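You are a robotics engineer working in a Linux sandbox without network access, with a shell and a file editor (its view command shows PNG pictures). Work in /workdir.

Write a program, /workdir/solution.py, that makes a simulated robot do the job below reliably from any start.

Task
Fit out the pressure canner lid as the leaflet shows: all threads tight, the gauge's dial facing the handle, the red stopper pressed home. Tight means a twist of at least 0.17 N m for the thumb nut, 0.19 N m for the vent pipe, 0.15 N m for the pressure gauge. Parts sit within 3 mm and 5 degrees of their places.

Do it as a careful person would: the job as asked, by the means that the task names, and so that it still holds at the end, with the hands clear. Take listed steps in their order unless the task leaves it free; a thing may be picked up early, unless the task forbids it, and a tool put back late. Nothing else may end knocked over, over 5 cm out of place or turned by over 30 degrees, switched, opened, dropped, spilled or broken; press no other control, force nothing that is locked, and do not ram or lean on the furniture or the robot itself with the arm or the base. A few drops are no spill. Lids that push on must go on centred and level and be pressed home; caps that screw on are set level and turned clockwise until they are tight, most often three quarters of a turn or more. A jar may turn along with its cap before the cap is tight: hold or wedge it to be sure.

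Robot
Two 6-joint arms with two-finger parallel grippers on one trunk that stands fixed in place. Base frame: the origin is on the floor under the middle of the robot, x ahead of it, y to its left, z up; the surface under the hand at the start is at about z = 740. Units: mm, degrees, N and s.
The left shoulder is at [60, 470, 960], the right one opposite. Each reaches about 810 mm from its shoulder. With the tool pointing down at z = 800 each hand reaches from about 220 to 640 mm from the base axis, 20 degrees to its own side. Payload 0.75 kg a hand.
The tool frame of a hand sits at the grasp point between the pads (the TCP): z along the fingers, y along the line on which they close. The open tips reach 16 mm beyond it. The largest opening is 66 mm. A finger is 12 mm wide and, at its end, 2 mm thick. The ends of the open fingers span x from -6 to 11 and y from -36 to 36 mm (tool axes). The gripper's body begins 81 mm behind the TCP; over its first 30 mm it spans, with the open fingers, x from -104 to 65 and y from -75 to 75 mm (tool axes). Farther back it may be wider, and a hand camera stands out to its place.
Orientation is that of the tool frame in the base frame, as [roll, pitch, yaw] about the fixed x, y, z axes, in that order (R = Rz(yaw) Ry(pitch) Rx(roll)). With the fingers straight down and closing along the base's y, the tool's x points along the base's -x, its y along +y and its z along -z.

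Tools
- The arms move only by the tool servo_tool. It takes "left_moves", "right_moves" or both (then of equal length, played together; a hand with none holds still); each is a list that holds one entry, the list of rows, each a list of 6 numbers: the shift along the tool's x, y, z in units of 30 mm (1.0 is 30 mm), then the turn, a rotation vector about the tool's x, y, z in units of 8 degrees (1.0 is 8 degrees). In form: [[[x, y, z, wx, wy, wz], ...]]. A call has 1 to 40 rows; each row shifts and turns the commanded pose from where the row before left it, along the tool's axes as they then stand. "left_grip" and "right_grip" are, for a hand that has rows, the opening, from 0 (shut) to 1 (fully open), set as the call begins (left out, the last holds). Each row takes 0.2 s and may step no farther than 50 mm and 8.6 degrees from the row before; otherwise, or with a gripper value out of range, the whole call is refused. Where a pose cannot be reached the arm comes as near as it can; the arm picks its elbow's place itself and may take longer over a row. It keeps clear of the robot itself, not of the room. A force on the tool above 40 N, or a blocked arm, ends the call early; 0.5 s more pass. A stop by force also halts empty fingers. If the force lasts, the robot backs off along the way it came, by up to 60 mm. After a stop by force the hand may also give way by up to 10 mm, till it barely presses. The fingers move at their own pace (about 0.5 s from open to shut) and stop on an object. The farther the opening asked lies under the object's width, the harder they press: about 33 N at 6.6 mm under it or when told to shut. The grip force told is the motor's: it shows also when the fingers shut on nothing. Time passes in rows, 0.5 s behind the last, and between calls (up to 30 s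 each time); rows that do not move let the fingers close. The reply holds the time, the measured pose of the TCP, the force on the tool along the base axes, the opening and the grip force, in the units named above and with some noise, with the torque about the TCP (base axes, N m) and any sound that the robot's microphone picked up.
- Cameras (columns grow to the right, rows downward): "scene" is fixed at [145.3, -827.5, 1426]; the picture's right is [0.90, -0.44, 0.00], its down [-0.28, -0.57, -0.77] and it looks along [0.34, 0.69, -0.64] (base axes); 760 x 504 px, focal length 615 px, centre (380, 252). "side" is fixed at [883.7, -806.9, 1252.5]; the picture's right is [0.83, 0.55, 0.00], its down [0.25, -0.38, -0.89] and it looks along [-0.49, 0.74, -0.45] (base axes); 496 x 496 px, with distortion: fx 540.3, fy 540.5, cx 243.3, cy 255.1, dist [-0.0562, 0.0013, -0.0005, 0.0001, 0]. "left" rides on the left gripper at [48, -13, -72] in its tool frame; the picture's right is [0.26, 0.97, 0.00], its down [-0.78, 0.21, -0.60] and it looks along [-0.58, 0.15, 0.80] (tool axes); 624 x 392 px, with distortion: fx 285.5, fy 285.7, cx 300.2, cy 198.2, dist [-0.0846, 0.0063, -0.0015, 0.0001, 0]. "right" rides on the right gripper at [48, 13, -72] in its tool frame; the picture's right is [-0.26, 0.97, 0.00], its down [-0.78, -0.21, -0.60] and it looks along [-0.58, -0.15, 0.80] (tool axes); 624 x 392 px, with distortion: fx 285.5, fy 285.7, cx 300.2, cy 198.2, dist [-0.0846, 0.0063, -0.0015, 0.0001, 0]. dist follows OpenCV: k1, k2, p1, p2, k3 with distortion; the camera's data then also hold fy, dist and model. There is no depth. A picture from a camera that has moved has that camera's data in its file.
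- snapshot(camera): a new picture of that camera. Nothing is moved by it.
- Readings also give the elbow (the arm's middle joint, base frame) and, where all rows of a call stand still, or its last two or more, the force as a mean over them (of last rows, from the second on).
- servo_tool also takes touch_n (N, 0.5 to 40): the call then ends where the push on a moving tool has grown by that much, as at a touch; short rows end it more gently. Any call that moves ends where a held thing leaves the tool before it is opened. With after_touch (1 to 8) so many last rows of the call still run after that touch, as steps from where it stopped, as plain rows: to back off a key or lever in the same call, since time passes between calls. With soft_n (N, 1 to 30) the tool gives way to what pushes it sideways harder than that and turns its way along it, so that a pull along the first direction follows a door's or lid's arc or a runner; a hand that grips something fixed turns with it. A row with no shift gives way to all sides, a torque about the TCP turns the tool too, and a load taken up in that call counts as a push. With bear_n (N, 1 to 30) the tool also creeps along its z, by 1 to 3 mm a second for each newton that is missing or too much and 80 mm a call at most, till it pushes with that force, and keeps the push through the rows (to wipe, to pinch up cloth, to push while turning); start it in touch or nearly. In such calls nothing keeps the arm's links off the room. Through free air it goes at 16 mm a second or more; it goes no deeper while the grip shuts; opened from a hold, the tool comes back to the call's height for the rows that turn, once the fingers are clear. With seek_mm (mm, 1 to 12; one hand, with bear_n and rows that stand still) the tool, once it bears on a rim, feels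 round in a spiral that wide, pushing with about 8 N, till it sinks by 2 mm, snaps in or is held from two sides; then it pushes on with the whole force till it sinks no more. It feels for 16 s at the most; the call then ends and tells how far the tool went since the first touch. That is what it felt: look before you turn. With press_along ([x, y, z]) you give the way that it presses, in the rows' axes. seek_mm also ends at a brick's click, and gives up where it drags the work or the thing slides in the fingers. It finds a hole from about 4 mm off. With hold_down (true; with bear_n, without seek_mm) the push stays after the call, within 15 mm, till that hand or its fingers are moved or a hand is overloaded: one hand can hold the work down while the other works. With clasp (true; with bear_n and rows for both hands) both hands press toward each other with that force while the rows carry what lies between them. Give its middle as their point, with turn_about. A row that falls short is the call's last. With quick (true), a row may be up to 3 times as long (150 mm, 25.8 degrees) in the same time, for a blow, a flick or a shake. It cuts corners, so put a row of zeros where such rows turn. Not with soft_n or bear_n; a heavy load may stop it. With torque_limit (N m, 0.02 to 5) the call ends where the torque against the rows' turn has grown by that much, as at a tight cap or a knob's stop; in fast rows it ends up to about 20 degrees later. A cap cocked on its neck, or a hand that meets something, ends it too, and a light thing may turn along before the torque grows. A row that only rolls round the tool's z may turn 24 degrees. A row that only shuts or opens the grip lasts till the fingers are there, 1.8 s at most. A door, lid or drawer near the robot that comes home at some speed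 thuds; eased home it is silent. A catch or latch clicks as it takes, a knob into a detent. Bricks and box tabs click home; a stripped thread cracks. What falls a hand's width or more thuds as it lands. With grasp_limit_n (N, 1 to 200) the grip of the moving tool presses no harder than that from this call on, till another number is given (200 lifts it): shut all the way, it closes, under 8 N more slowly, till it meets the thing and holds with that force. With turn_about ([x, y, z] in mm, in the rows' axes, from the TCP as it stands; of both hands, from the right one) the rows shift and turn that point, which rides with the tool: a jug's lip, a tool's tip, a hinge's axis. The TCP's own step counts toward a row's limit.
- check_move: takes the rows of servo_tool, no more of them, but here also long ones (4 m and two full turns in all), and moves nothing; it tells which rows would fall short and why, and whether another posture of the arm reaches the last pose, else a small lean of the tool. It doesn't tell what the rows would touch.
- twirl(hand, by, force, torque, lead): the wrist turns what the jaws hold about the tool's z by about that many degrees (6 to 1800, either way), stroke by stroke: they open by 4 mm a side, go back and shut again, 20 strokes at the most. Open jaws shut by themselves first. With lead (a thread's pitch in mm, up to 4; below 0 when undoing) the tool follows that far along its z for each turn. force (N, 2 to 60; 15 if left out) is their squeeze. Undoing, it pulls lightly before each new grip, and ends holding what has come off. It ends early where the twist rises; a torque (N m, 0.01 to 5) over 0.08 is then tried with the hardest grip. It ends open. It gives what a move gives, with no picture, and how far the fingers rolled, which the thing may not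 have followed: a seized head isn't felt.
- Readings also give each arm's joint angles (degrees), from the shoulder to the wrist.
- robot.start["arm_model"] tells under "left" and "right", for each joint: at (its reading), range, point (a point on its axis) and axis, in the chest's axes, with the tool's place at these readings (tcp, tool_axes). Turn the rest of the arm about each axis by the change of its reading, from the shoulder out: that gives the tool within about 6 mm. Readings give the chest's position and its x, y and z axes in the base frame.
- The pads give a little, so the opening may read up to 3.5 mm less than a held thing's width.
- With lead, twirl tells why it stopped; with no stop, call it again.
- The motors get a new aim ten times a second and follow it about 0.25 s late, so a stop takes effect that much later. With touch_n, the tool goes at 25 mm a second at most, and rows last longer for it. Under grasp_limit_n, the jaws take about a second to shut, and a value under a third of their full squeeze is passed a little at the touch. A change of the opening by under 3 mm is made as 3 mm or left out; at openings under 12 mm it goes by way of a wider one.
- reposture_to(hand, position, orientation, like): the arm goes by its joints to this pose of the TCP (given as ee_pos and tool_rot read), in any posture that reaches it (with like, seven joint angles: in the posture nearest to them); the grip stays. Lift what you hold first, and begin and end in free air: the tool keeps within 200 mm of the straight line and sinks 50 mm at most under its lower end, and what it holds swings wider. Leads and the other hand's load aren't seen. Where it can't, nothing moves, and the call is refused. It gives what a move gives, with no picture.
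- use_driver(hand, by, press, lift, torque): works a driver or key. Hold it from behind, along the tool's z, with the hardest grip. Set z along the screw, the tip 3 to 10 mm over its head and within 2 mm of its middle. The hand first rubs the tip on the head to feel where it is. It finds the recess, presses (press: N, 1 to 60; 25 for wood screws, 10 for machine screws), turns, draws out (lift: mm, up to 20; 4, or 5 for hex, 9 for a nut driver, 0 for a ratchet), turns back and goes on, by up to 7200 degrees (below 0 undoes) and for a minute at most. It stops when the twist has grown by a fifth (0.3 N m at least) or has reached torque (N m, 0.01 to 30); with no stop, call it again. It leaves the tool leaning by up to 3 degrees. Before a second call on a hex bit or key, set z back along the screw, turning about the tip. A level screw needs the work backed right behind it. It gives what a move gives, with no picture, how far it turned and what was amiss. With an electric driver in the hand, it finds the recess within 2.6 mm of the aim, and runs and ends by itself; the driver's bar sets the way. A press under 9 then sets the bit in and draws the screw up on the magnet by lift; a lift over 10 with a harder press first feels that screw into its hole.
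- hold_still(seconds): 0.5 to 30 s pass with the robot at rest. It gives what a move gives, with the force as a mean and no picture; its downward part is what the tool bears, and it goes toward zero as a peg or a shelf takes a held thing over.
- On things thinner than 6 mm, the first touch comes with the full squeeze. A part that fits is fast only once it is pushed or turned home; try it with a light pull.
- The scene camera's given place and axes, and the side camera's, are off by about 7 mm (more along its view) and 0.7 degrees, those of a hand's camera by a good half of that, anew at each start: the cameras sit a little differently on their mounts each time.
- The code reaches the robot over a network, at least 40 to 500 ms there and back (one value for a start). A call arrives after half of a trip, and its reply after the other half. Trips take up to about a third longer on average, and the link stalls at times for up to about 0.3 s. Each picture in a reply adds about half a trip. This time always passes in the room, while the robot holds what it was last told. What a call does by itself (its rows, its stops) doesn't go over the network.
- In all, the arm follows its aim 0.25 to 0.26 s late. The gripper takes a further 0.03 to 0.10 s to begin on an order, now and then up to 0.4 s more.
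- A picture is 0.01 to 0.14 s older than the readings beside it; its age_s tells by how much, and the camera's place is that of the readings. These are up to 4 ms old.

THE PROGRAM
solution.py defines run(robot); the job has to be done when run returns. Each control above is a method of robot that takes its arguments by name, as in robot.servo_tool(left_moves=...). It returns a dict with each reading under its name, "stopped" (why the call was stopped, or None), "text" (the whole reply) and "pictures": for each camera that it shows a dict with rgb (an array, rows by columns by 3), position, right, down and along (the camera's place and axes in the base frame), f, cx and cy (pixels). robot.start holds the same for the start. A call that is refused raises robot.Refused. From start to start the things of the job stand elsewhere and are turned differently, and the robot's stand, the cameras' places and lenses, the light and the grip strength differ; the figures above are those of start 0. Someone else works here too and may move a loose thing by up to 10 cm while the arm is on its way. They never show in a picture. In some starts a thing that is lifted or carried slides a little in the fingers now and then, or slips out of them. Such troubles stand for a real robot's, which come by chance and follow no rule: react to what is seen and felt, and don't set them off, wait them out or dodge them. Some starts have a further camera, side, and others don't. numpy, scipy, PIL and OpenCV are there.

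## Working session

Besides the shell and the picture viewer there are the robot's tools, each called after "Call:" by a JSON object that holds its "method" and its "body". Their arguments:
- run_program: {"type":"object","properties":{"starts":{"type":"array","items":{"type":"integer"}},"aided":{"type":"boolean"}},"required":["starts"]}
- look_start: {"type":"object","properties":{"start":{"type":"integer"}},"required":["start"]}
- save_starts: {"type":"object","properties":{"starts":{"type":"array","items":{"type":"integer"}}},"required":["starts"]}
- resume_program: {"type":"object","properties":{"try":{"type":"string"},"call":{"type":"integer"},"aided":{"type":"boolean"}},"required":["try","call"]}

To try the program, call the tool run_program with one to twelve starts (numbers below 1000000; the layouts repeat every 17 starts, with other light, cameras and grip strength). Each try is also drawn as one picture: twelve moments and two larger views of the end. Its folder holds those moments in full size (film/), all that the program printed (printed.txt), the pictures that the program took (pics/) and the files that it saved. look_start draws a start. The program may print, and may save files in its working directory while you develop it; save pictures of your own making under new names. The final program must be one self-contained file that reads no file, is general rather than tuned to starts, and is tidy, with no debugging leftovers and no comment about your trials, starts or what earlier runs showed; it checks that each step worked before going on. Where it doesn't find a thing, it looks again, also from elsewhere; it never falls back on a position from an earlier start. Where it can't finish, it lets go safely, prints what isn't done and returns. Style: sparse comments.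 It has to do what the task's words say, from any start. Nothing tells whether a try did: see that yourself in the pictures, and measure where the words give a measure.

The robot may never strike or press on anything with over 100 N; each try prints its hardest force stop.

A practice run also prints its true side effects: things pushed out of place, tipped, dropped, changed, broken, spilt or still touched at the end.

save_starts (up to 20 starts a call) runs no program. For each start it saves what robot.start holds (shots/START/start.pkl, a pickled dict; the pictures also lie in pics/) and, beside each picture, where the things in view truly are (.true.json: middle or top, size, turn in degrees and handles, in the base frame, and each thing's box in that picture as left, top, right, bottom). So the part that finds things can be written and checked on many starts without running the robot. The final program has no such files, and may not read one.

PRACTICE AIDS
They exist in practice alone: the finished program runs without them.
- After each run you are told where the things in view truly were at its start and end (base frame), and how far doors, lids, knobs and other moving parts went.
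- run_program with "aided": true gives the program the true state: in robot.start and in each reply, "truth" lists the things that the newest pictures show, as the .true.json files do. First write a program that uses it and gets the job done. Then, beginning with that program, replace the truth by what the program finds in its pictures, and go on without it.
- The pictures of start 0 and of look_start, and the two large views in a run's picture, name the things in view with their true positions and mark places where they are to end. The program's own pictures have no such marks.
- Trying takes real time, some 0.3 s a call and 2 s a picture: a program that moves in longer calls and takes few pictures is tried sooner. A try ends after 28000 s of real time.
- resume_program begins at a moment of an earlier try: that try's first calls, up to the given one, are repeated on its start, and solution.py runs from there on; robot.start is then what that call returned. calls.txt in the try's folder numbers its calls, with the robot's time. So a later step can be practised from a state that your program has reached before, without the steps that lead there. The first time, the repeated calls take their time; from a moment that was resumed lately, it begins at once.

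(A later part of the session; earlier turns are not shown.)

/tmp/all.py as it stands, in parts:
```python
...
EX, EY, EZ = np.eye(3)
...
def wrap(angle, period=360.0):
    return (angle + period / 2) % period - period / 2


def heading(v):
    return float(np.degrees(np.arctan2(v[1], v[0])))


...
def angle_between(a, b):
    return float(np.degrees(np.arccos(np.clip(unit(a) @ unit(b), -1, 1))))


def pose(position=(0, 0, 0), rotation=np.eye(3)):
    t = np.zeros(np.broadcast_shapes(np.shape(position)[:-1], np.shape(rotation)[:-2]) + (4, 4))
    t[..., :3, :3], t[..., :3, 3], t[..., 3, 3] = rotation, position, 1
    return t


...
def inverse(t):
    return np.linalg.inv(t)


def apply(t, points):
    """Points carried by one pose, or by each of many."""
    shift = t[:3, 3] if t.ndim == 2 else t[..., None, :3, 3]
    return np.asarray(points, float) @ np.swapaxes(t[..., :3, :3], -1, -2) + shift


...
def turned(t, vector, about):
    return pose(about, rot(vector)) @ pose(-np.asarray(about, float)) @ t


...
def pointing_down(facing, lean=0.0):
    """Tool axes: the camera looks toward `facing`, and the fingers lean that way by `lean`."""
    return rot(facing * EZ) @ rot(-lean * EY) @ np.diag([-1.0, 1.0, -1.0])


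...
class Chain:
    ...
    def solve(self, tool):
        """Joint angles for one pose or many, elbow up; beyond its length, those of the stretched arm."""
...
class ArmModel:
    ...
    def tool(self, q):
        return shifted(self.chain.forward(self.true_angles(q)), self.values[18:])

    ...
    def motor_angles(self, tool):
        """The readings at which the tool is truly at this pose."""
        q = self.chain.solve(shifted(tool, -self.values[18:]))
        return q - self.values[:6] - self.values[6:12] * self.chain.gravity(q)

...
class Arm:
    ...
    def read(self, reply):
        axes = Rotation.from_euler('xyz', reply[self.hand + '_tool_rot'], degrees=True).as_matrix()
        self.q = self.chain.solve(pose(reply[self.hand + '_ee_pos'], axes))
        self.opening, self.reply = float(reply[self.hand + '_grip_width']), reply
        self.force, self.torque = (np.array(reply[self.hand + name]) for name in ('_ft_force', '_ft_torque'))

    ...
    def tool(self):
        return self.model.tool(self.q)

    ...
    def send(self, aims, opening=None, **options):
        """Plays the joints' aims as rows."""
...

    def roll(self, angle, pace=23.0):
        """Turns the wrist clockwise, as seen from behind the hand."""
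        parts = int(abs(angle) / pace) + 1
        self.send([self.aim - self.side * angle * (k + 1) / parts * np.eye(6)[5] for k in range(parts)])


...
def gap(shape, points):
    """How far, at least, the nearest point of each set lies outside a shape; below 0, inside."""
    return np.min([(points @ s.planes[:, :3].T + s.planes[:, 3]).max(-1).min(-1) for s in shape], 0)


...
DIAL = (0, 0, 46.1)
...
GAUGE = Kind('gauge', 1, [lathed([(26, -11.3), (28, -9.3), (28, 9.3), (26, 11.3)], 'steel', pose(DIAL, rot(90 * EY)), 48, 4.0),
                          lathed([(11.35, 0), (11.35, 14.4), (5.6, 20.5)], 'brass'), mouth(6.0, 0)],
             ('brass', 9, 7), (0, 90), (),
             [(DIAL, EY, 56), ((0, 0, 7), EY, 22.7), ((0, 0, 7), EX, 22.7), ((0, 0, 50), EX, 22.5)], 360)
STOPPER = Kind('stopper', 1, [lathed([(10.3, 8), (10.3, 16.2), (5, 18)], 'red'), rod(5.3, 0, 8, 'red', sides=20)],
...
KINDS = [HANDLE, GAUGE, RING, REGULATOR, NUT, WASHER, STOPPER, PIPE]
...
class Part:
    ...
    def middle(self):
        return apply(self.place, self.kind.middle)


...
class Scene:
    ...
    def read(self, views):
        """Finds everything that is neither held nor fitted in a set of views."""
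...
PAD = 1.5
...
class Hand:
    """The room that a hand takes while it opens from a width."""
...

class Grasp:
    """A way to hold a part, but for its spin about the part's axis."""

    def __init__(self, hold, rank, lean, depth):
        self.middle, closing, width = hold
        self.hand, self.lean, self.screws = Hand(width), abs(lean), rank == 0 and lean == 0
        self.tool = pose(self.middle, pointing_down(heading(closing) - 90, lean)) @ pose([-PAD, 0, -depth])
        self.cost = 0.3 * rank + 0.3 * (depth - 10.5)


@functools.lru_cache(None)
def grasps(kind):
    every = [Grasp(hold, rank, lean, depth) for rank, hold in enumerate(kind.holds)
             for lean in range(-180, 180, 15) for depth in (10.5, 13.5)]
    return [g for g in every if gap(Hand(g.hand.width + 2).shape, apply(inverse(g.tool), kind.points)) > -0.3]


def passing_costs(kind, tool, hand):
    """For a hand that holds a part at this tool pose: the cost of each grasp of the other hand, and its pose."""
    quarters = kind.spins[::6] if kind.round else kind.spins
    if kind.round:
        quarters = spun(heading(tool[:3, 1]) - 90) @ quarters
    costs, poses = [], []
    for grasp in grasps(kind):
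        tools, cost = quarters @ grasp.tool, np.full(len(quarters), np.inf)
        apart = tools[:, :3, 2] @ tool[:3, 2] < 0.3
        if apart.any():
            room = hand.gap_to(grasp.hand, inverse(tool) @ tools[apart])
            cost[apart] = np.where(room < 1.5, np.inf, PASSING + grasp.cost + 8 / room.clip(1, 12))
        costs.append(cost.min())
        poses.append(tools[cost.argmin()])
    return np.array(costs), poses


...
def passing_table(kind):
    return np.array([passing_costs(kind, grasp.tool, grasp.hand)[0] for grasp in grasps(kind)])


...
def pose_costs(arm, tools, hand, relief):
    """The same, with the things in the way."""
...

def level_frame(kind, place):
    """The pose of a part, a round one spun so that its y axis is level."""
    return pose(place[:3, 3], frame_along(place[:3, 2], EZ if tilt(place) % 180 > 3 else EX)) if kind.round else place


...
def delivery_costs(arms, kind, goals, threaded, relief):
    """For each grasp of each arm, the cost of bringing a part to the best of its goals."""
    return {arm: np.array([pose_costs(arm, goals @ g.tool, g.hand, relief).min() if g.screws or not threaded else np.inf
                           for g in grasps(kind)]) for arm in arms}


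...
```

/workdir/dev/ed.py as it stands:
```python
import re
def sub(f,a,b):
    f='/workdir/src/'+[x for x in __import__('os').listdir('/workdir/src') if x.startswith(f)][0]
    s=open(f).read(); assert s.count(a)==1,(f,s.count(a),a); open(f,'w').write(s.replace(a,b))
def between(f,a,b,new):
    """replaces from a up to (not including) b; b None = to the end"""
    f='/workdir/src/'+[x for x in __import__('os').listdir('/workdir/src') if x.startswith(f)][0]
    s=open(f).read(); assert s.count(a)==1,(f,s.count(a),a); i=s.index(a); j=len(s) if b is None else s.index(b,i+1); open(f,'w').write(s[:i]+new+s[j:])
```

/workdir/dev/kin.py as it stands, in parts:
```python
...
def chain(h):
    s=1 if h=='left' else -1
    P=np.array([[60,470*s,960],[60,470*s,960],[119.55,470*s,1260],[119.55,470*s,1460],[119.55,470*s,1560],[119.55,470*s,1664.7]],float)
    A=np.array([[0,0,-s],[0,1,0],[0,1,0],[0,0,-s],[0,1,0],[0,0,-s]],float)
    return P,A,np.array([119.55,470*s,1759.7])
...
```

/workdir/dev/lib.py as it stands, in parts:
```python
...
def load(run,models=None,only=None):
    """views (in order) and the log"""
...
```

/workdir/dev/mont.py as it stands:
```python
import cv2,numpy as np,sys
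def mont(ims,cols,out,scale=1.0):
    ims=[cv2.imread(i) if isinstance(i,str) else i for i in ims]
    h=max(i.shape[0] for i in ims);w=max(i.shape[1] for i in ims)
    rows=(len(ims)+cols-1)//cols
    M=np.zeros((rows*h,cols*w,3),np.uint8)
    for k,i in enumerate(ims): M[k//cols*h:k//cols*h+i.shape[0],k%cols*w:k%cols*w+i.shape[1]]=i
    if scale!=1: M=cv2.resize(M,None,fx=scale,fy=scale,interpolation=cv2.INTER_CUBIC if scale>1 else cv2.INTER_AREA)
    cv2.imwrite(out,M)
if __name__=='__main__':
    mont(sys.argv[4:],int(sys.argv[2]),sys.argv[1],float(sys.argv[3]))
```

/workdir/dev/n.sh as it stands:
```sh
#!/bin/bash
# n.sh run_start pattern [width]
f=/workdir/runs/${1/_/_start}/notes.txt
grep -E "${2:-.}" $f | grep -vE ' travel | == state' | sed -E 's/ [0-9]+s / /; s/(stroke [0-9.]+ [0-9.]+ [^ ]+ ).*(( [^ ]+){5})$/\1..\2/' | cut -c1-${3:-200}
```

```bash
cd /workdir && dev/n.sh 022_1 . 170 | sed -n '221,330p' | grep -vE 'hold|sees|shut|regrip|  down' | head -70; python3 - <<'E'
import pickle
d=pickle.load(open('runs/022_start1/log.pkl','rb'))
for n,(name,k,r) in enumerate(d['log']):
    if 'heard' in r['text']:
        print(n+1,name,{a:b for a,b in r.items() if a not in ('text','pictures')}); print(r['text'][-900:]); break
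E
```

```text
#971 direct right inf 25.59
#971 hand over gauge right [413.4 -10.3 927.0] (0, 0, 46) 150.00 142.73
#992 direct left inf 149.51
#992 hand over gauge left [401.0 -9.5 880.5] (0, 0, 50) 0.00 149.51
#1014 direct right 0.26 0.70
#1019 lid 0.69 [0.0 0.4 0.0] 0.00
#1028 insert gauge 0 [0.2 1.0 3.8] [-0.8 0.6 0.4] [0.1 1.1 -0.8] [-0.2 0.5 -1.9] [0.1 0.7 -2.0] [8.0 6.5 13.8]
#1037 insert gauge 1 [-0.8 0.4 0.1] [1.1 1.7 0.2] [0.4 1.4 -1.5] [0.6 1.4 -1.5] [0.7 1.3 -1.6] [-0.9 -0.2 12.3]
#1046 insert gauge 2 [-2.0 -0.8 3.2] [-1.4 -0.1 1.1] [0.0 -0.3 -1.2] [0.1 -0.2 -1.2] [0.2 -0.2 -1.4] [7.7 6.6 15.0]
#1048 lid 0.68 [-0.3 -2.3 -0.1] 0.52
#1053 insert gauge 3 [-0.2 0.4 4.9] [-0.5 0.3 1.0] [-0.7 -1.0 -1.5] [-0.6 -0.9 -1.5] [-0.4 -0.8 -1.5] [7.1 5.1 14.6]
#1059 insert gauge 4 [-0.7 1.3 1.9] [-0.9 -0.1 -0.4] [-0.9 0.2 -0.4] [-0.4 0.2 -0.5] [0.9 0.1 -0.9] [6.9 5.4 15.1]
#1064 insert gauge 5 [-0.8 -1.5 4.1] [-1.2 -2.2 1.9] [-0.8 -1.4 -1.0] [-0.6 -1.4 -1.1] [-0.4 -1.4 -1.1] [9.1 8.1 12.6]
#1066 lid 0.73 [-0.1 -0.8 0.0] 0.21
#1075 insert gauge 6 [-0.8 0.5 2.6] [-1.5 -1.0 0.1] [-1.1 -0.3 -1.7] [-0.9 0.0 -1.8] [-0.7 0.2 -1.7] [-17.1 -14.2 6.5]
#1084 insert gauge 7 [-1.6 0.9 4.3] [-1.2 -0.9 -1.3] [-1.1 -0.8 -1.2] [-0.9 -0.8 -1.3] [-0.8 -0.8 -1.4] [-9.1 -8.6 12.3]
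#1091 insert gauge 8 [0.6 -1.0 1.6] [0.6 -1.2 1.7] [0.4 -1.2 1.2] [0.8 -0.2 -0.1] [0.2 -1.4 -1.1] [3.7 3.0 14.8]
#1092 TROUBLE the gauge does not go on
#1097 STEP gauge
#1097 direct right 0.20 1.00
#1101 lid 0.68 [0.1 -2.8 -0.0] 0.76
#1107 insert gauge 0 [-0.3 0.3 4.2] [-0.3 0.2 2.0] [0.2 0.5 0.8] [-0.4 -0.6 -1.7] [-0.1 -0.6 -1.8] [7.1 6.1 11.4]
#1114 insert gauge 1 [1.4 1.1 5.2] [1.4 1.2 1.4] [-0.3 -0.2 -1.5] [-0.3 -0.2 -1.5] [-0.2 -0.2 -1.5] [-14.9 -15.0 6.5]
#1122 insert gauge 2 [-1.7 0.1 4.1] [-0.7 1.1 3.4] [-0.0 -0.3 -1.1] [0.2 -0.3 -1.2] [0.2 -0.1 -1.1] [3.3 2.0 11.5]
#1124 lid 0.69 [-0.2 -1.6 -0.0] 0.56
#1130 insert gauge 3 [0.0 -0.5 3.5] [-0.7 -0.4 -1.6] [-0.7 -0.3 -1.6] [-0.7 -0.3 -1.6] [-0.3 -0.2 -1.7] [6.4 5.6 13.8]
#1139 insert gauge 4 [-1.0 0.4 1.4] [-0.0 1.3 1.1] [-0.3 0.3 -1.1] [-0.2 0.3 -1.2] [0.0 0.4 -1.2] [-7.4 -7.6 7.6]
#1148 insert gauge 5 [-0.8 -0.0 2.4] [-1.1 -0.2 1.6] [-1.1 -0.4 1.7] [-0.4 0.1 1.7] [0.8 0.7 1.3] [-1.9 -2.3 14.0]
#1150 lid 0.71 [-0.3 -3.1 -0.0] 0.83
#1155 insert gauge 6 [-0.2 0.4 3.6] [0.7 1.2 0.9] [0.3 0.8 -0.5] [-0.2 0.4 -2.0] [0.0 0.4 -2.1] [2.3 1.1 13.1]
#1160 stroke 52.13 21.30 1:0.11 46:0.04 91:0.06 136:0.07 149:0.08
#1167 lid 0.67 [0.2 0.4 0.4] 0.18
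#1177 stroke 50.39 21.30 13:0.03 58:0.06 103:0.06 148:0.04 149:0.06
#1184 lid 0.68 [0.2 0.3 -0.3] 0.13
#1191 stroke 49.57 21.30 13:0.05 58:0.10 103:0.11 148:0.07 149:0.02
#1198 lid 0.65 [-0.1 -0.5 0.3] 0.11
#1206 stroke 50.27 21.30 14:0.03 59:0.07 104:0.04 149:0.10 149:0.06
#1213 lid 0.66 [-0.0 0.3 -0.3] 0.06
#1224 stroke 48.96 21.30 13:0.07 .. 103:0.02 119:0.05 133:0.05 148:0.02 149:0.06
#1231 lid 0.67 [-0.0 0.1 0.0] 0.14
#1246 stroke 48.78 21.30 -16:0.05 .. 104:0.04 118:0.06 133:0.06 149:0.04 149:0.03
#1253 lid 0.66 [-0.0 0.2 0.2] 0.13
#1269 stroke 47.11 21.30 -16:0.04 .. 103:-0.01 119:0.01 133:0.01 149:0.01 149:0.09
#1276 lid 0.68 [-0.0 -0.7 -0.1] 0.12
#1295 stroke 47.74 21.30 -16:0.07 .. 117:0.15 131:0.29 134:0.31 137:0.28 139:0.48
#1304 lid 0.54 [0.2 0.3 -0.0] 0.34
#1304 VERIFY gauge 1.13 [-0.1 -0.1 47.4] 0.16 177.33 felt 47.63
#1304 STEP stopper
#1304 stage 97 1.51 1.51 [-1.0 -7.8] -2.14
#1310 locate stopper 1.54 1.52 [-0.4 0.4 3.2] 0.00 1.56 0.00
#1310 pick stopper right 0.57 (0, 0, 13.5) lean 16.38 15.00
#1313 last look 1.55 [0.1 -0.1 0.0] 0.02
#1318 direct right inf 37.42
#1318 hand over stopper right [380.3 -39.9 892.9] (0, 0, 13.5) 180.00 142.58
#1340 direct left inf 151.66
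#1340 hand over stopper left [402.3 -41.4 884.4] (0, 0, 13.5) 0.00 151.66
#1360 !! stopped in row 1 (right hand): the held thing left the tool; the commanded pose is now the measured one 
#1360 TROUBLE stopped in row 1 (right hand): the held thing left the tool; the commanded pose is now the measured one
#1385 STEP stopper
#1385 stage 97 0.95 0.95 [-1.0 -7.8] -2.14
#1463 find lid 0.70
#1463 found weight ring 1.62 [429.3 -333.5 758.2] 0.00
#1463 found weight ring 1.54 [326.8 -341.6 757.8] 0.00
#1463 found regulator 1.23 [416.7 -448.2 775.7] 0.00
#1463 found stopper 1.29 [285.3 133.7 758.5] 23.15
#1471 locate stopper 1.03 1.36 [1.7 3.1 1.1] 23.15 25.76 90.00
#1471 pick stopper left 5.48 (0, 0, 13.5) lean 45.00 45.00
#1474 last look 1.73 [0.7 0.9 -0.0] 0.09
#1479 direct left 3.71 45.70
#1483 lid 0.67 [0.1 -0.1 -2.6] 0.15
1508 servo_tool {'stopped': None, 'clock': 2193.0, 'left_ee_pos': [249.2, 442.4, 1030.1], 'left_tool_rot': [-177.1, 0.0, -180.0], 'left_ft_force': [1.3, -0.4, 0.1], 'left_ft_torque': [0.02, -0.02, -0.02], 'left_grip_width': 32.5, 'left_finger_force': 0.1, 'left_joint angles': [5.3, -32.2, 0.0, 125.3, 2.9, 86.7, 5.1], 'left_elbow': [-49.1, 479.7, 1245.8], 'right_ee_pos': [333.2, -149.5, 812.6], 'right_tool_rot': [-178.5, -1.5, 173.2], 'right_ft_force': [0.4, -0.1, 22.9], 'right_ft_torque': [-0.16, 0.25, 0.01], 'right_grip_width': 0.0, 'right_finger_force': 25.4, 'right_joint angles': [49.4, 27.8, 0.0, 100.4, 0.5, 53.8, 55.8], 'right_elbow': [185.0, -324.1, 1198.0], "right joints allow a turn about the tool's z of": [120.0, -230.0], 'chest position': [-0.1, 0.2, 959.9], 'chest axes': [[1.0, 0.0, 0.0002], [0.0, 1.0, -0.0001], [-0.0002, 0.0001, 1.0]], 'heard': 'snap', 'truth': [{'name': 'canner lid', 'centre': [398.0, -100.0, 780.0], 'size': [270.0, 270.0, 80.0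], 'yaw': -95.0, 'tilt': 0, 'foot_top_z': [740.0, 820.0]}, {'name': 'bridge handle', 'centre': [399.0, -100.0, 793.0], 'size': [140.0, 24.0, 34.0], 'yaw': -95.0, 'tilt': 0, 'foot_top_z': [776.0, 810.0]}, {'name': 'sealing washer', 'centre': [473.0, -107.0, 784.0], 'size': [25.0, 25.0, 4.0], 'yaw': -155.0, 'tilt': 0, 'foot_top_z': [782.0, 786.0]}, {'name': 'sealing washer', 'centre': [329.0, -64.0, 784.0], 'size': [25.0, 25.0, 4.0], 'yaw': 161.0, 'tilt': 0, 'foot_top_z': [782.0, 786.0]}, {'name': 'pressure regulator', 'centre': [410.0, -451.0, 773.0], 'size': [38.0, 38.0, 46.0], 'yaw': -167.0, 'tilt': 0, 'foot_top_z': [750.0, 796.0]}, {'name': 'weight ring', 'centre': [320.0, -344.0, 755.0], 'size': [42.0, 42.0, 10.0], 'yaw': -40.0, 'tilt': 0, 'foot_top_z': [750.0, 760.0]}, {'name': 'weight ring', 'centre': [423.0, -337.0, 755.0], 'size': [42.0, 42.0, 10.0], 'yaw': -77.0, 'tilt': 0, 'foot_top_z': [750.0, 760.0]}, {'name': 'thumb nut', 'centre': [403.0, -42.0, 818.0], 'size': [25.0, 25.0, 16.0], 'yaw': 129.0, 'tilt': 0, 'foot_top_z': [810.0, 826.0]}, {'name': 'thumb nut', 'centre': [393.0, -158.0, 818.0], 'size': [25.0, 25.0, 16.0], 'yaw': 54.0, 'tilt': 0, 'foot_top_z': [810.0, 826.0]}, {'name': 'vent pipe', 'centre': [329.0, -64.0, 808.0], 'size': [25.0, 25.0, 44.0], 'yaw': 86.0, 'tilt': 0, 'foot_top_z': [786.0, 830.0]}, {'name': 'pressure gauge', 'centre': [474.0, -106.0, 823.0], 'size': [56.0, 23.0, 74.0], 'yaw': 83.0, 'tilt': 0, 'foot_top_z': [786.0, 860.0]}, {'name': 'safety stopper', 'centre': [328.0, -144.0, 787.0], 'size': [21.0, 21.0, 18.0], 'yaw': 72.0, 'tilt': 0, 'foot_top_z': [778.0, 796.0]}, {'name': 'canner parts board', 'centre': [383.0, -376.0, 749.0], 'size': [220.0, 300.0, 19.0], 'yaw': -94.0, 'tilt': 0, 'foot_top_z': [740.0, 759.0]}, {'name': 'canner parts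 board', 'centre': [405.0, 180.0, 751.0], 'size': [220.0, 300.0, 22.0], 'yaw': -90.0, 'tilt': 0, 'foot_top_z': [740.0, 761.0]}, {'name': 'canner lid leaflet', 'centre': [682.0, -168.0, 873.0], 'size': [420.0, 193.0, 265.0], 'yaw': -90.0, 'tilt': 0, 'foot_top_z': [740.0, 1005.0]}]}
clock: 2193.0
left_ee_pos: [249.2, 442.4, 1030.1]
left_tool_rot: [-177.1, 0.0, -180.0]
left_ft_force: [1.3, -0.4, 0.1]
left_ft_torque: [0.02, -0.02, -0.02]
left_grip_width: 32.5
left_finger_force: 0.1
left_joint angles: [5.3, -32.2, 0.0, 125.3, 2.9, 86.7, 5.1]
left_elbow: [-49.1, 479.7, 1245.8]
right_ee_pos: [333.2, -149.5, 812.6]
right_tool_rot: [-178.5, -1.5, 173.2]
right_ft_force: [0.4, -0.1, 22.9]
right_ft_torque: [-0.16, 0.25, 0.01]
right_grip_width: 0.0
right_finger_force: 25.4
right_joint angles: [49.4, 27.8, 0.0, 100.4, 0.5, 53.8, 55.8]
right_elbow: [185.0, -324.1, 1198.0]
right joints allow a turn about the tool's z of: [120.0, -230.0]
chest position: [-0.1, 0.2, 959.9]
chest axes: [[1.0, 0.0, 0.0002], [0.0, 1.0, -0.0001], [-0.0002, 0.0001, 1.0]]
heard: snap
```

```bash
cd /workdir && cat > /tmp/e1.py <<'E'
exec(open('/workdir/dev/ed.py').read())
# parts
sub('e_', """             ('brass', 9, 7), (0, 90), (),
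             [(DIAL, EY, 56), ((0, 0, 7), EY, 22.7), ((0, 0, 7), EX, 22.7), ((0, 0, 50), EX, 22.5)], 360)""",
"""             ('brass', 9, 7), (90,), (0,), [(DIAL, EY, 56), ((0, 0, 7), EY, 22.7), ((0, 0, 7), EX, 22.7)], 360)""")
# arm
sub('c_', '''    def roll(self, angle, pace=23.0):
        """Turns the wrist clockwise, as seen from behind the hand."""
        parts = int(abs(angle) / pace) + 1
        self.send([self.aim - self.side * angle * (k + 1) / parts * np.eye(6)[5] for k in range(parts)])''',
'''    def roll(self, angle):
        """Turns the wrist clockwise, as seen from behind the hand."""
        parts = int(abs(angle) / 23) + 1
        self.send([self.aim - self.side * angle * (k + 1) / parts * np.eye(6)[5] for k in range(parts)])

    def circle(self, angle, point, rest=0):
        """Turns the tool clockwise about the vertical through a point, and keeps the push that it has."""
        turns = np.linspace(0, -angle, int(abs(angle) / 8) + 2)
        path = np.array([self.model.motor_angles(turned(self.tool, turn * EZ, point)) for turn in turns])
        aims = list(self.aim + wrap(path[1:] - path[0]))
        self.send(aims + aims[-1:] * rest)''')
# plan
between('h_', 'class Grasp:', 'def passing_costs', '''class Grasp:
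    """A way to hold a part, but for the spins that leave the part the same."""

    def __init__(self, hold, rank, side, lean, shallow):
        self.middle, closing, width = hold
        depth = (4.5, 10.5)[shallow] if width > 50 else (10.5, 13.5)[shallow]
        self.tool = pose(self.middle, pointing_down(heading(closing) - side, lean)) @ pose([-PAD, 0, -depth])
        self.hand, self.side, self.lean, self.screws = Hand(width), side, abs(lean), rank == 0 and lean == 0
        self.cost = 0.3 * rank + 0.9 * shallow


@functools.lru_cache(None)
def grasps(kind):
    every = [Grasp(hold, rank, side, lean, shallow) for rank, hold in enumerate(kind.holds)
             for side in ((90, -90) if kind is GAUGE else (90,)) for lean in range(-180, 180, 15) for shallow in (0, 1)]
    return [g for g in every if gap(Hand(g.hand.width + 2).shape, apply(inverse(g.tool), kind.points)) > -0.3]


''')
sub('h_', '''def level_frame(kind, place):''', '''def stroke_costs(arm, tools):
    """What speaks against poses that leave the wrist little room to start a thread."""
    return (-30 - arm.side * arm.chain.solve(tools)[..., 5]).clip(0) / 12


def goal_costs(arm, tools, hand, relief, threaded):
    return pose_costs(arm, tools, hand, relief) + threaded * stroke_costs(arm, tools)


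def level_frame(kind, place):''')
sub('h_', '''np.array([pose_costs(arm, goals @ g.tool, g.hand, relief).min() if g.screws or not threaded else np.inf
                           for g in grasps(kind)]) for arm in arms}''',
'''np.array([goal_costs(arm, goals @ g.tool, g.hand, relief, threaded).min() if g.screws or not threaded
                           else np.inf for g in grasps(kind)]) for arm in arms}''')
E
python3 /tmp/e1.py && cat dev/lib.py | head -60 && cat > /tmp/t.py <<'E'
import time,glob
exec(''.join(open(f).read() for f in sorted(glob.glob('/workdir/src/*.py'))))
for k in KINDS:
    t=time.time(); g=grasps(k); T=passing_table(k); print(k.name,len(g),np.isfinite(T).sum(),'%.1f'%(time.time()-t))
g=grasps(GAUGE); T=passing_table(GAUGE)
for i,a in enumerate(g):
    if a.screws:
        print('screw grasp',a.side,a.cost, [(g[j].middle[2], 'EY' if abs(g[j].tool[1,1])>.5 else 'EX',g[j].side,round(angle_between(g[j].tool[:3,2],-EZ)), round(T[j,i],1)) for j in np.argsort(T[:,i])[:60] if np.isfinite(T[j,i]) and g[j].side==90 and g[j].cost<0.8])
E
python3 /tmp/t.py
```

```text
import glob,sys,pickle,time,os
sys.path.insert(0,'/workdir/dev')
from mont import mont
exec(compile(''.join(open(f).read() for f in sorted(glob.glob('/workdir/src/*.py'))),'/tmp/all.py','exec'))
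open('/tmp/all.py','w').write(''.join(open(f).read() for f in sorted(glob.glob('/workdir/src/*.py'))))
def note(*a): pass
def keep(*a): pass
np.set_printoptions(precision=2,suppress=True,linewidth=220)
def rpy(a): return Rotation.from_euler('xyz',a,degrees=True).as_matrix()
def load(run,models=None,only=None):
    """views (in order) and the log"""
    if not run.startswith('runs/'): run=sorted(glob.glob('/workdir/runs/%s*'%run))[0]
    L=pickle.load(open(run+'/log.pkl','rb'))
    pngs=[f for f in sorted(glob.glob(run+'/pics/*.png'),key=lambda f:int(os.path.basename(f).split('_')[0])) if not os.path.basename(f).startswith('000')]
    models=models or {h:ArmModel(h) for h in HANDS}
    V=[];last=L['start'];k=0
    for n,(name,kw,d) in enumerate(L['log']):
        if 'left_ee_pos' in d: last=d
        for c,p in d['pictures'].items():
            f=pngs[k];k+=1; assert c in f
            if c in HANDS and (only is None or only(n+1)):
                p=dict(p,rgb=cv2.imread(f)[...,::-1].copy()); v=View(p,models[c],last[c+'_grip_width']); v.call=n+1; v.file=f; v.truth=d.get('truth'); V.append(v)
    return V,L,models
def load5():
    V,L,mod=load('005'); c=pickle.load(open('/workdir/dev/cal_7.pkl','rb'))
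    for h in HANDS: mod[h].values=c[h].copy()
    for v in V: v.update()
    return V,L,mod
def tri(obs):
    rays=np.array([v.rays([p])[0] for v,p in obs]);eyes=np.array([v.eye for v,p in obs])
    A=np.eye(3)-rays[:,:,None]*rays[:,None]; x=np.linalg.solve(A.sum(0),np.einsum('nij,nj->i',A,eyes))
    return x,np.array([norm(v.project(x)-p) for v,p in obs])
def crop(v,p,half,size=300,lines=(),up=True):
    """magnified crop about the 3D point p, half = half width in mm"""
    c=v.project(p); d=(np.asarray(p)-v.eye)@v.camera[:3,2]; h=half*285/max(d,1); s=size/(2*h)
    M=np.array([[s,0,size/2-s*c[0]],[0,s,size/2-s*c[1]]])
    if up: M=np.array([[-1,0,size-1],[0,-1,size-1]])@np.vstack([M,[0,0,1]])
    im=cv2.warpAffine(v.rgb[...,::-1],M,(size,size),flags=cv2.INTER_CUBIC)
    for pts,col in lines:
        if len(pts)==0: continue
        u=(v.project(pts) if np.shape(pts)[-1]==3 else np.asarray(pts))@M[:,:2].T+M[:,2]
        for x in u.reshape(-1,2):
            if np.abs(x).max()<5000: cv2.circle(im,tuple(np.round(x*8).astype(int).tolist()),6,col,-1,cv2.LINE_AA,3)
    return im
def label(im,t): cv2.putText(im,str(t),(3,14),0,0.5,(0,0,255),1,cv2.LINE_AA); return im
def measure(build,p,T,views,reaches=(5,4,3,2,2,1.5,1.5),spread=(5,5,5,5,5,.01),out=None,half=30,centre=(0,0,0),pw=0.3,size=300):
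    from scipy.spatial import cKDTree
    p=np.array(p,float); T0=T.copy()
    def edges(p,T):
        sh=build(p)
        for v in views:
            P,t,o,own=outline(sh,apply(inverse(T),v.eye)); P=apply(T,P); u=v.project(P)
            yield v,u,unit((v.project(P+0.1*t@T[:3,:3].T)-u)[:,::-1]*[1,-1])
    mv=lambda T,x: pose(T[:3,3]+x[:3],rot(x[3:6])@T[:3,:3])
    for reach in reaches:
        obs=[];idx=[]
        for v,u,n in edges(p,T):
            ok=v.shows(u); u=u[ok];n=n[ok]
            if len(u)<3: obs.append(np.zeros((0,2))); continue
            st=np.arange(-reach,reach+.01,0.1); S=edge_strength(v,u,n,st); b=(S*np.exp(-(st/reach/2)**2)).argmax(1); g=(S.max(1)>5)&(b>0)&(b<len(st)-1)
handle 118 7984 9.4
gauge 252 15028 25.0
weight ring 48 872 3.0
regulator 30 22 1.0
thumb nut 48 644 2.9
washer 48 656 3.0
stopper 48 506 3.0
vent pipe 48 650 2.9
screw grasp 90 0.0 [(7, 'EY', 90, 90, np.float64(6.7)), (7, 'EY', 90, 180, np.float64(6.7)), (7, 'EY', 90, 150, np.float64(6.7)), (7, 'EY', 90, 165, np.float64(6.7)), (7, 'EY', 90, 120, np.float64(6.7)), (7, 'EY', 90, 105, np.float64(6.7)), (7, 'EY', 90, 90, np.float64(6.7)), (7, 'EY', 90, 135, np.float64(6.7)), (7, 'EY', 90, 165, np.float64(6.7)), (7, 'EY', 90, 105, np.float64(6.7)), (7, 'EY', 90, 120, np.float64(6.7)), (7, 'EY', 90, 135, np.float64(6.7)), (7, 'EY', 90, 150, np.float64(6.7)), (7, 'EY', 90, 75, np.float64(6.7)), (7, 'EX', 90, 105, np.float64(6.7)), (7, 'EX', 90, 150, np.float64(6.7)), (7, 'EX', 90, 135, np.float64(6.7)), (7, 'EX', 90, 120, np.float64(6.7)), (7, 'EX', 90, 165, np.float64(6.7)), (7, 'EX', 90, 180, np.float64(6.7))]
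screw grasp 90 0.9 [(7, 'EY', 90, 90, np.float64(7.6)), (7, 'EY', 90, 180, np.float64(7.6)), (7, 'EY', 90, 150, np.float64(7.6)), (7, 'EY', 90, 165, np.float64(7.6)), (7, 'EY', 90, 120, np.float64(7.6)), (7, 'EY', 90, 105, np.float64(7.6)), (7, 'EY', 90, 90, np.float64(7.6)), (7, 'EY', 90, 135, np.float64(7.6)), (7, 'EY', 90, 165, np.float64(7.6)), (7, 'EY', 90, 105, np.float64(7.6)), (7, 'EY', 90, 120, np.float64(7.6)), (7, 'EY', 90, 135, np.float64(7.6)), (7, 'EY', 90, 150, np.float64(7.6)), (7, 'EY', 90, 75, np.float64(7.6)), (7, 'EX', 90, 90, np.float64(7.6)), (7, 'EX', 90, 150, np.float64(7.6)), (7, 'EX', 90, 165, np.float64(7.6)), (7, 'EX', 90, 180, np.float64(7.6))]
screw grasp -90 0.0 [(7, 'EY', 90, 165, np.float64(6.7)), (7, 'EY', 90, 105, np.float64(6.7)), (7, 'EY', 90, 150, np.float64(6.7)), (7, 'EY', 90, 180, np.float64(6.7)), (7, 'EY', 90, 120, np.float64(6.7)), (7, 'EY', 90, 165, np.float64(6.7)), (7, 'EY', 90, 150, np.float64(6.7)), (7, 'EY', 90, 135, np.float64(6.7)), (7, 'EY', 90, 105, np.float64(6.7)), (7, 'EY', 90, 90, np.float64(6.7)), (7, 'EY', 90, 135, np.float64(6.7)), (7, 'EY', 90, 120, np.float64(6.7)), (7, 'EX', 90, 105, np.float64(6.7)), (7, 'EX', 90, 135, np.float64(6.7)), (7, 'EX', 90, 120, np.float64(6.7)), (7, 'EX', 90, 150, np.float64(6.7)), (7, 'EX', 90, 165, np.float64(6.7)), (7, 'EX', 90, 180, np.float64(6.7))]
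screw grasp -90 0.9 [(7, 'EY', 90, 90, np.float64(7.6)), (7, 'EY', 90, 180, np.float64(7.6)), (7, 'EY', 90, 150, np.float64(7.6)), (7, 'EY', 90, 165, np.float64(7.6)), (7, 'EY', 90, 120, np.float64(7.6)), (7, 'EY', 90, 105, np.float64(7.6)), (7, 'EY', 90, 90, np.float64(7.6)), (7, 'EY', 90, 135, np.float64(7.6)), (7, 'EY', 90, 165, np.float64(7.6)), (7, 'EY', 90, 105, np.float64(7.6)), (7, 'EY', 90, 120, np.float64(7.6)), (7, 'EY', 90, 135, np.float64(7.6)), (7, 'EY', 90, 150, np.float64(7.6)), (7, 'EY', 90, 75, np.float64(7.6)), (7, 'EX', 90, 90, np.float64(7.6)), (7, 'EX', 90, 150, np.float64(7.6)), (7, 'EX', 90, 165, np.float64(7.6)), (7, 'EX', 90, 180, np.float64(7.6))]
```

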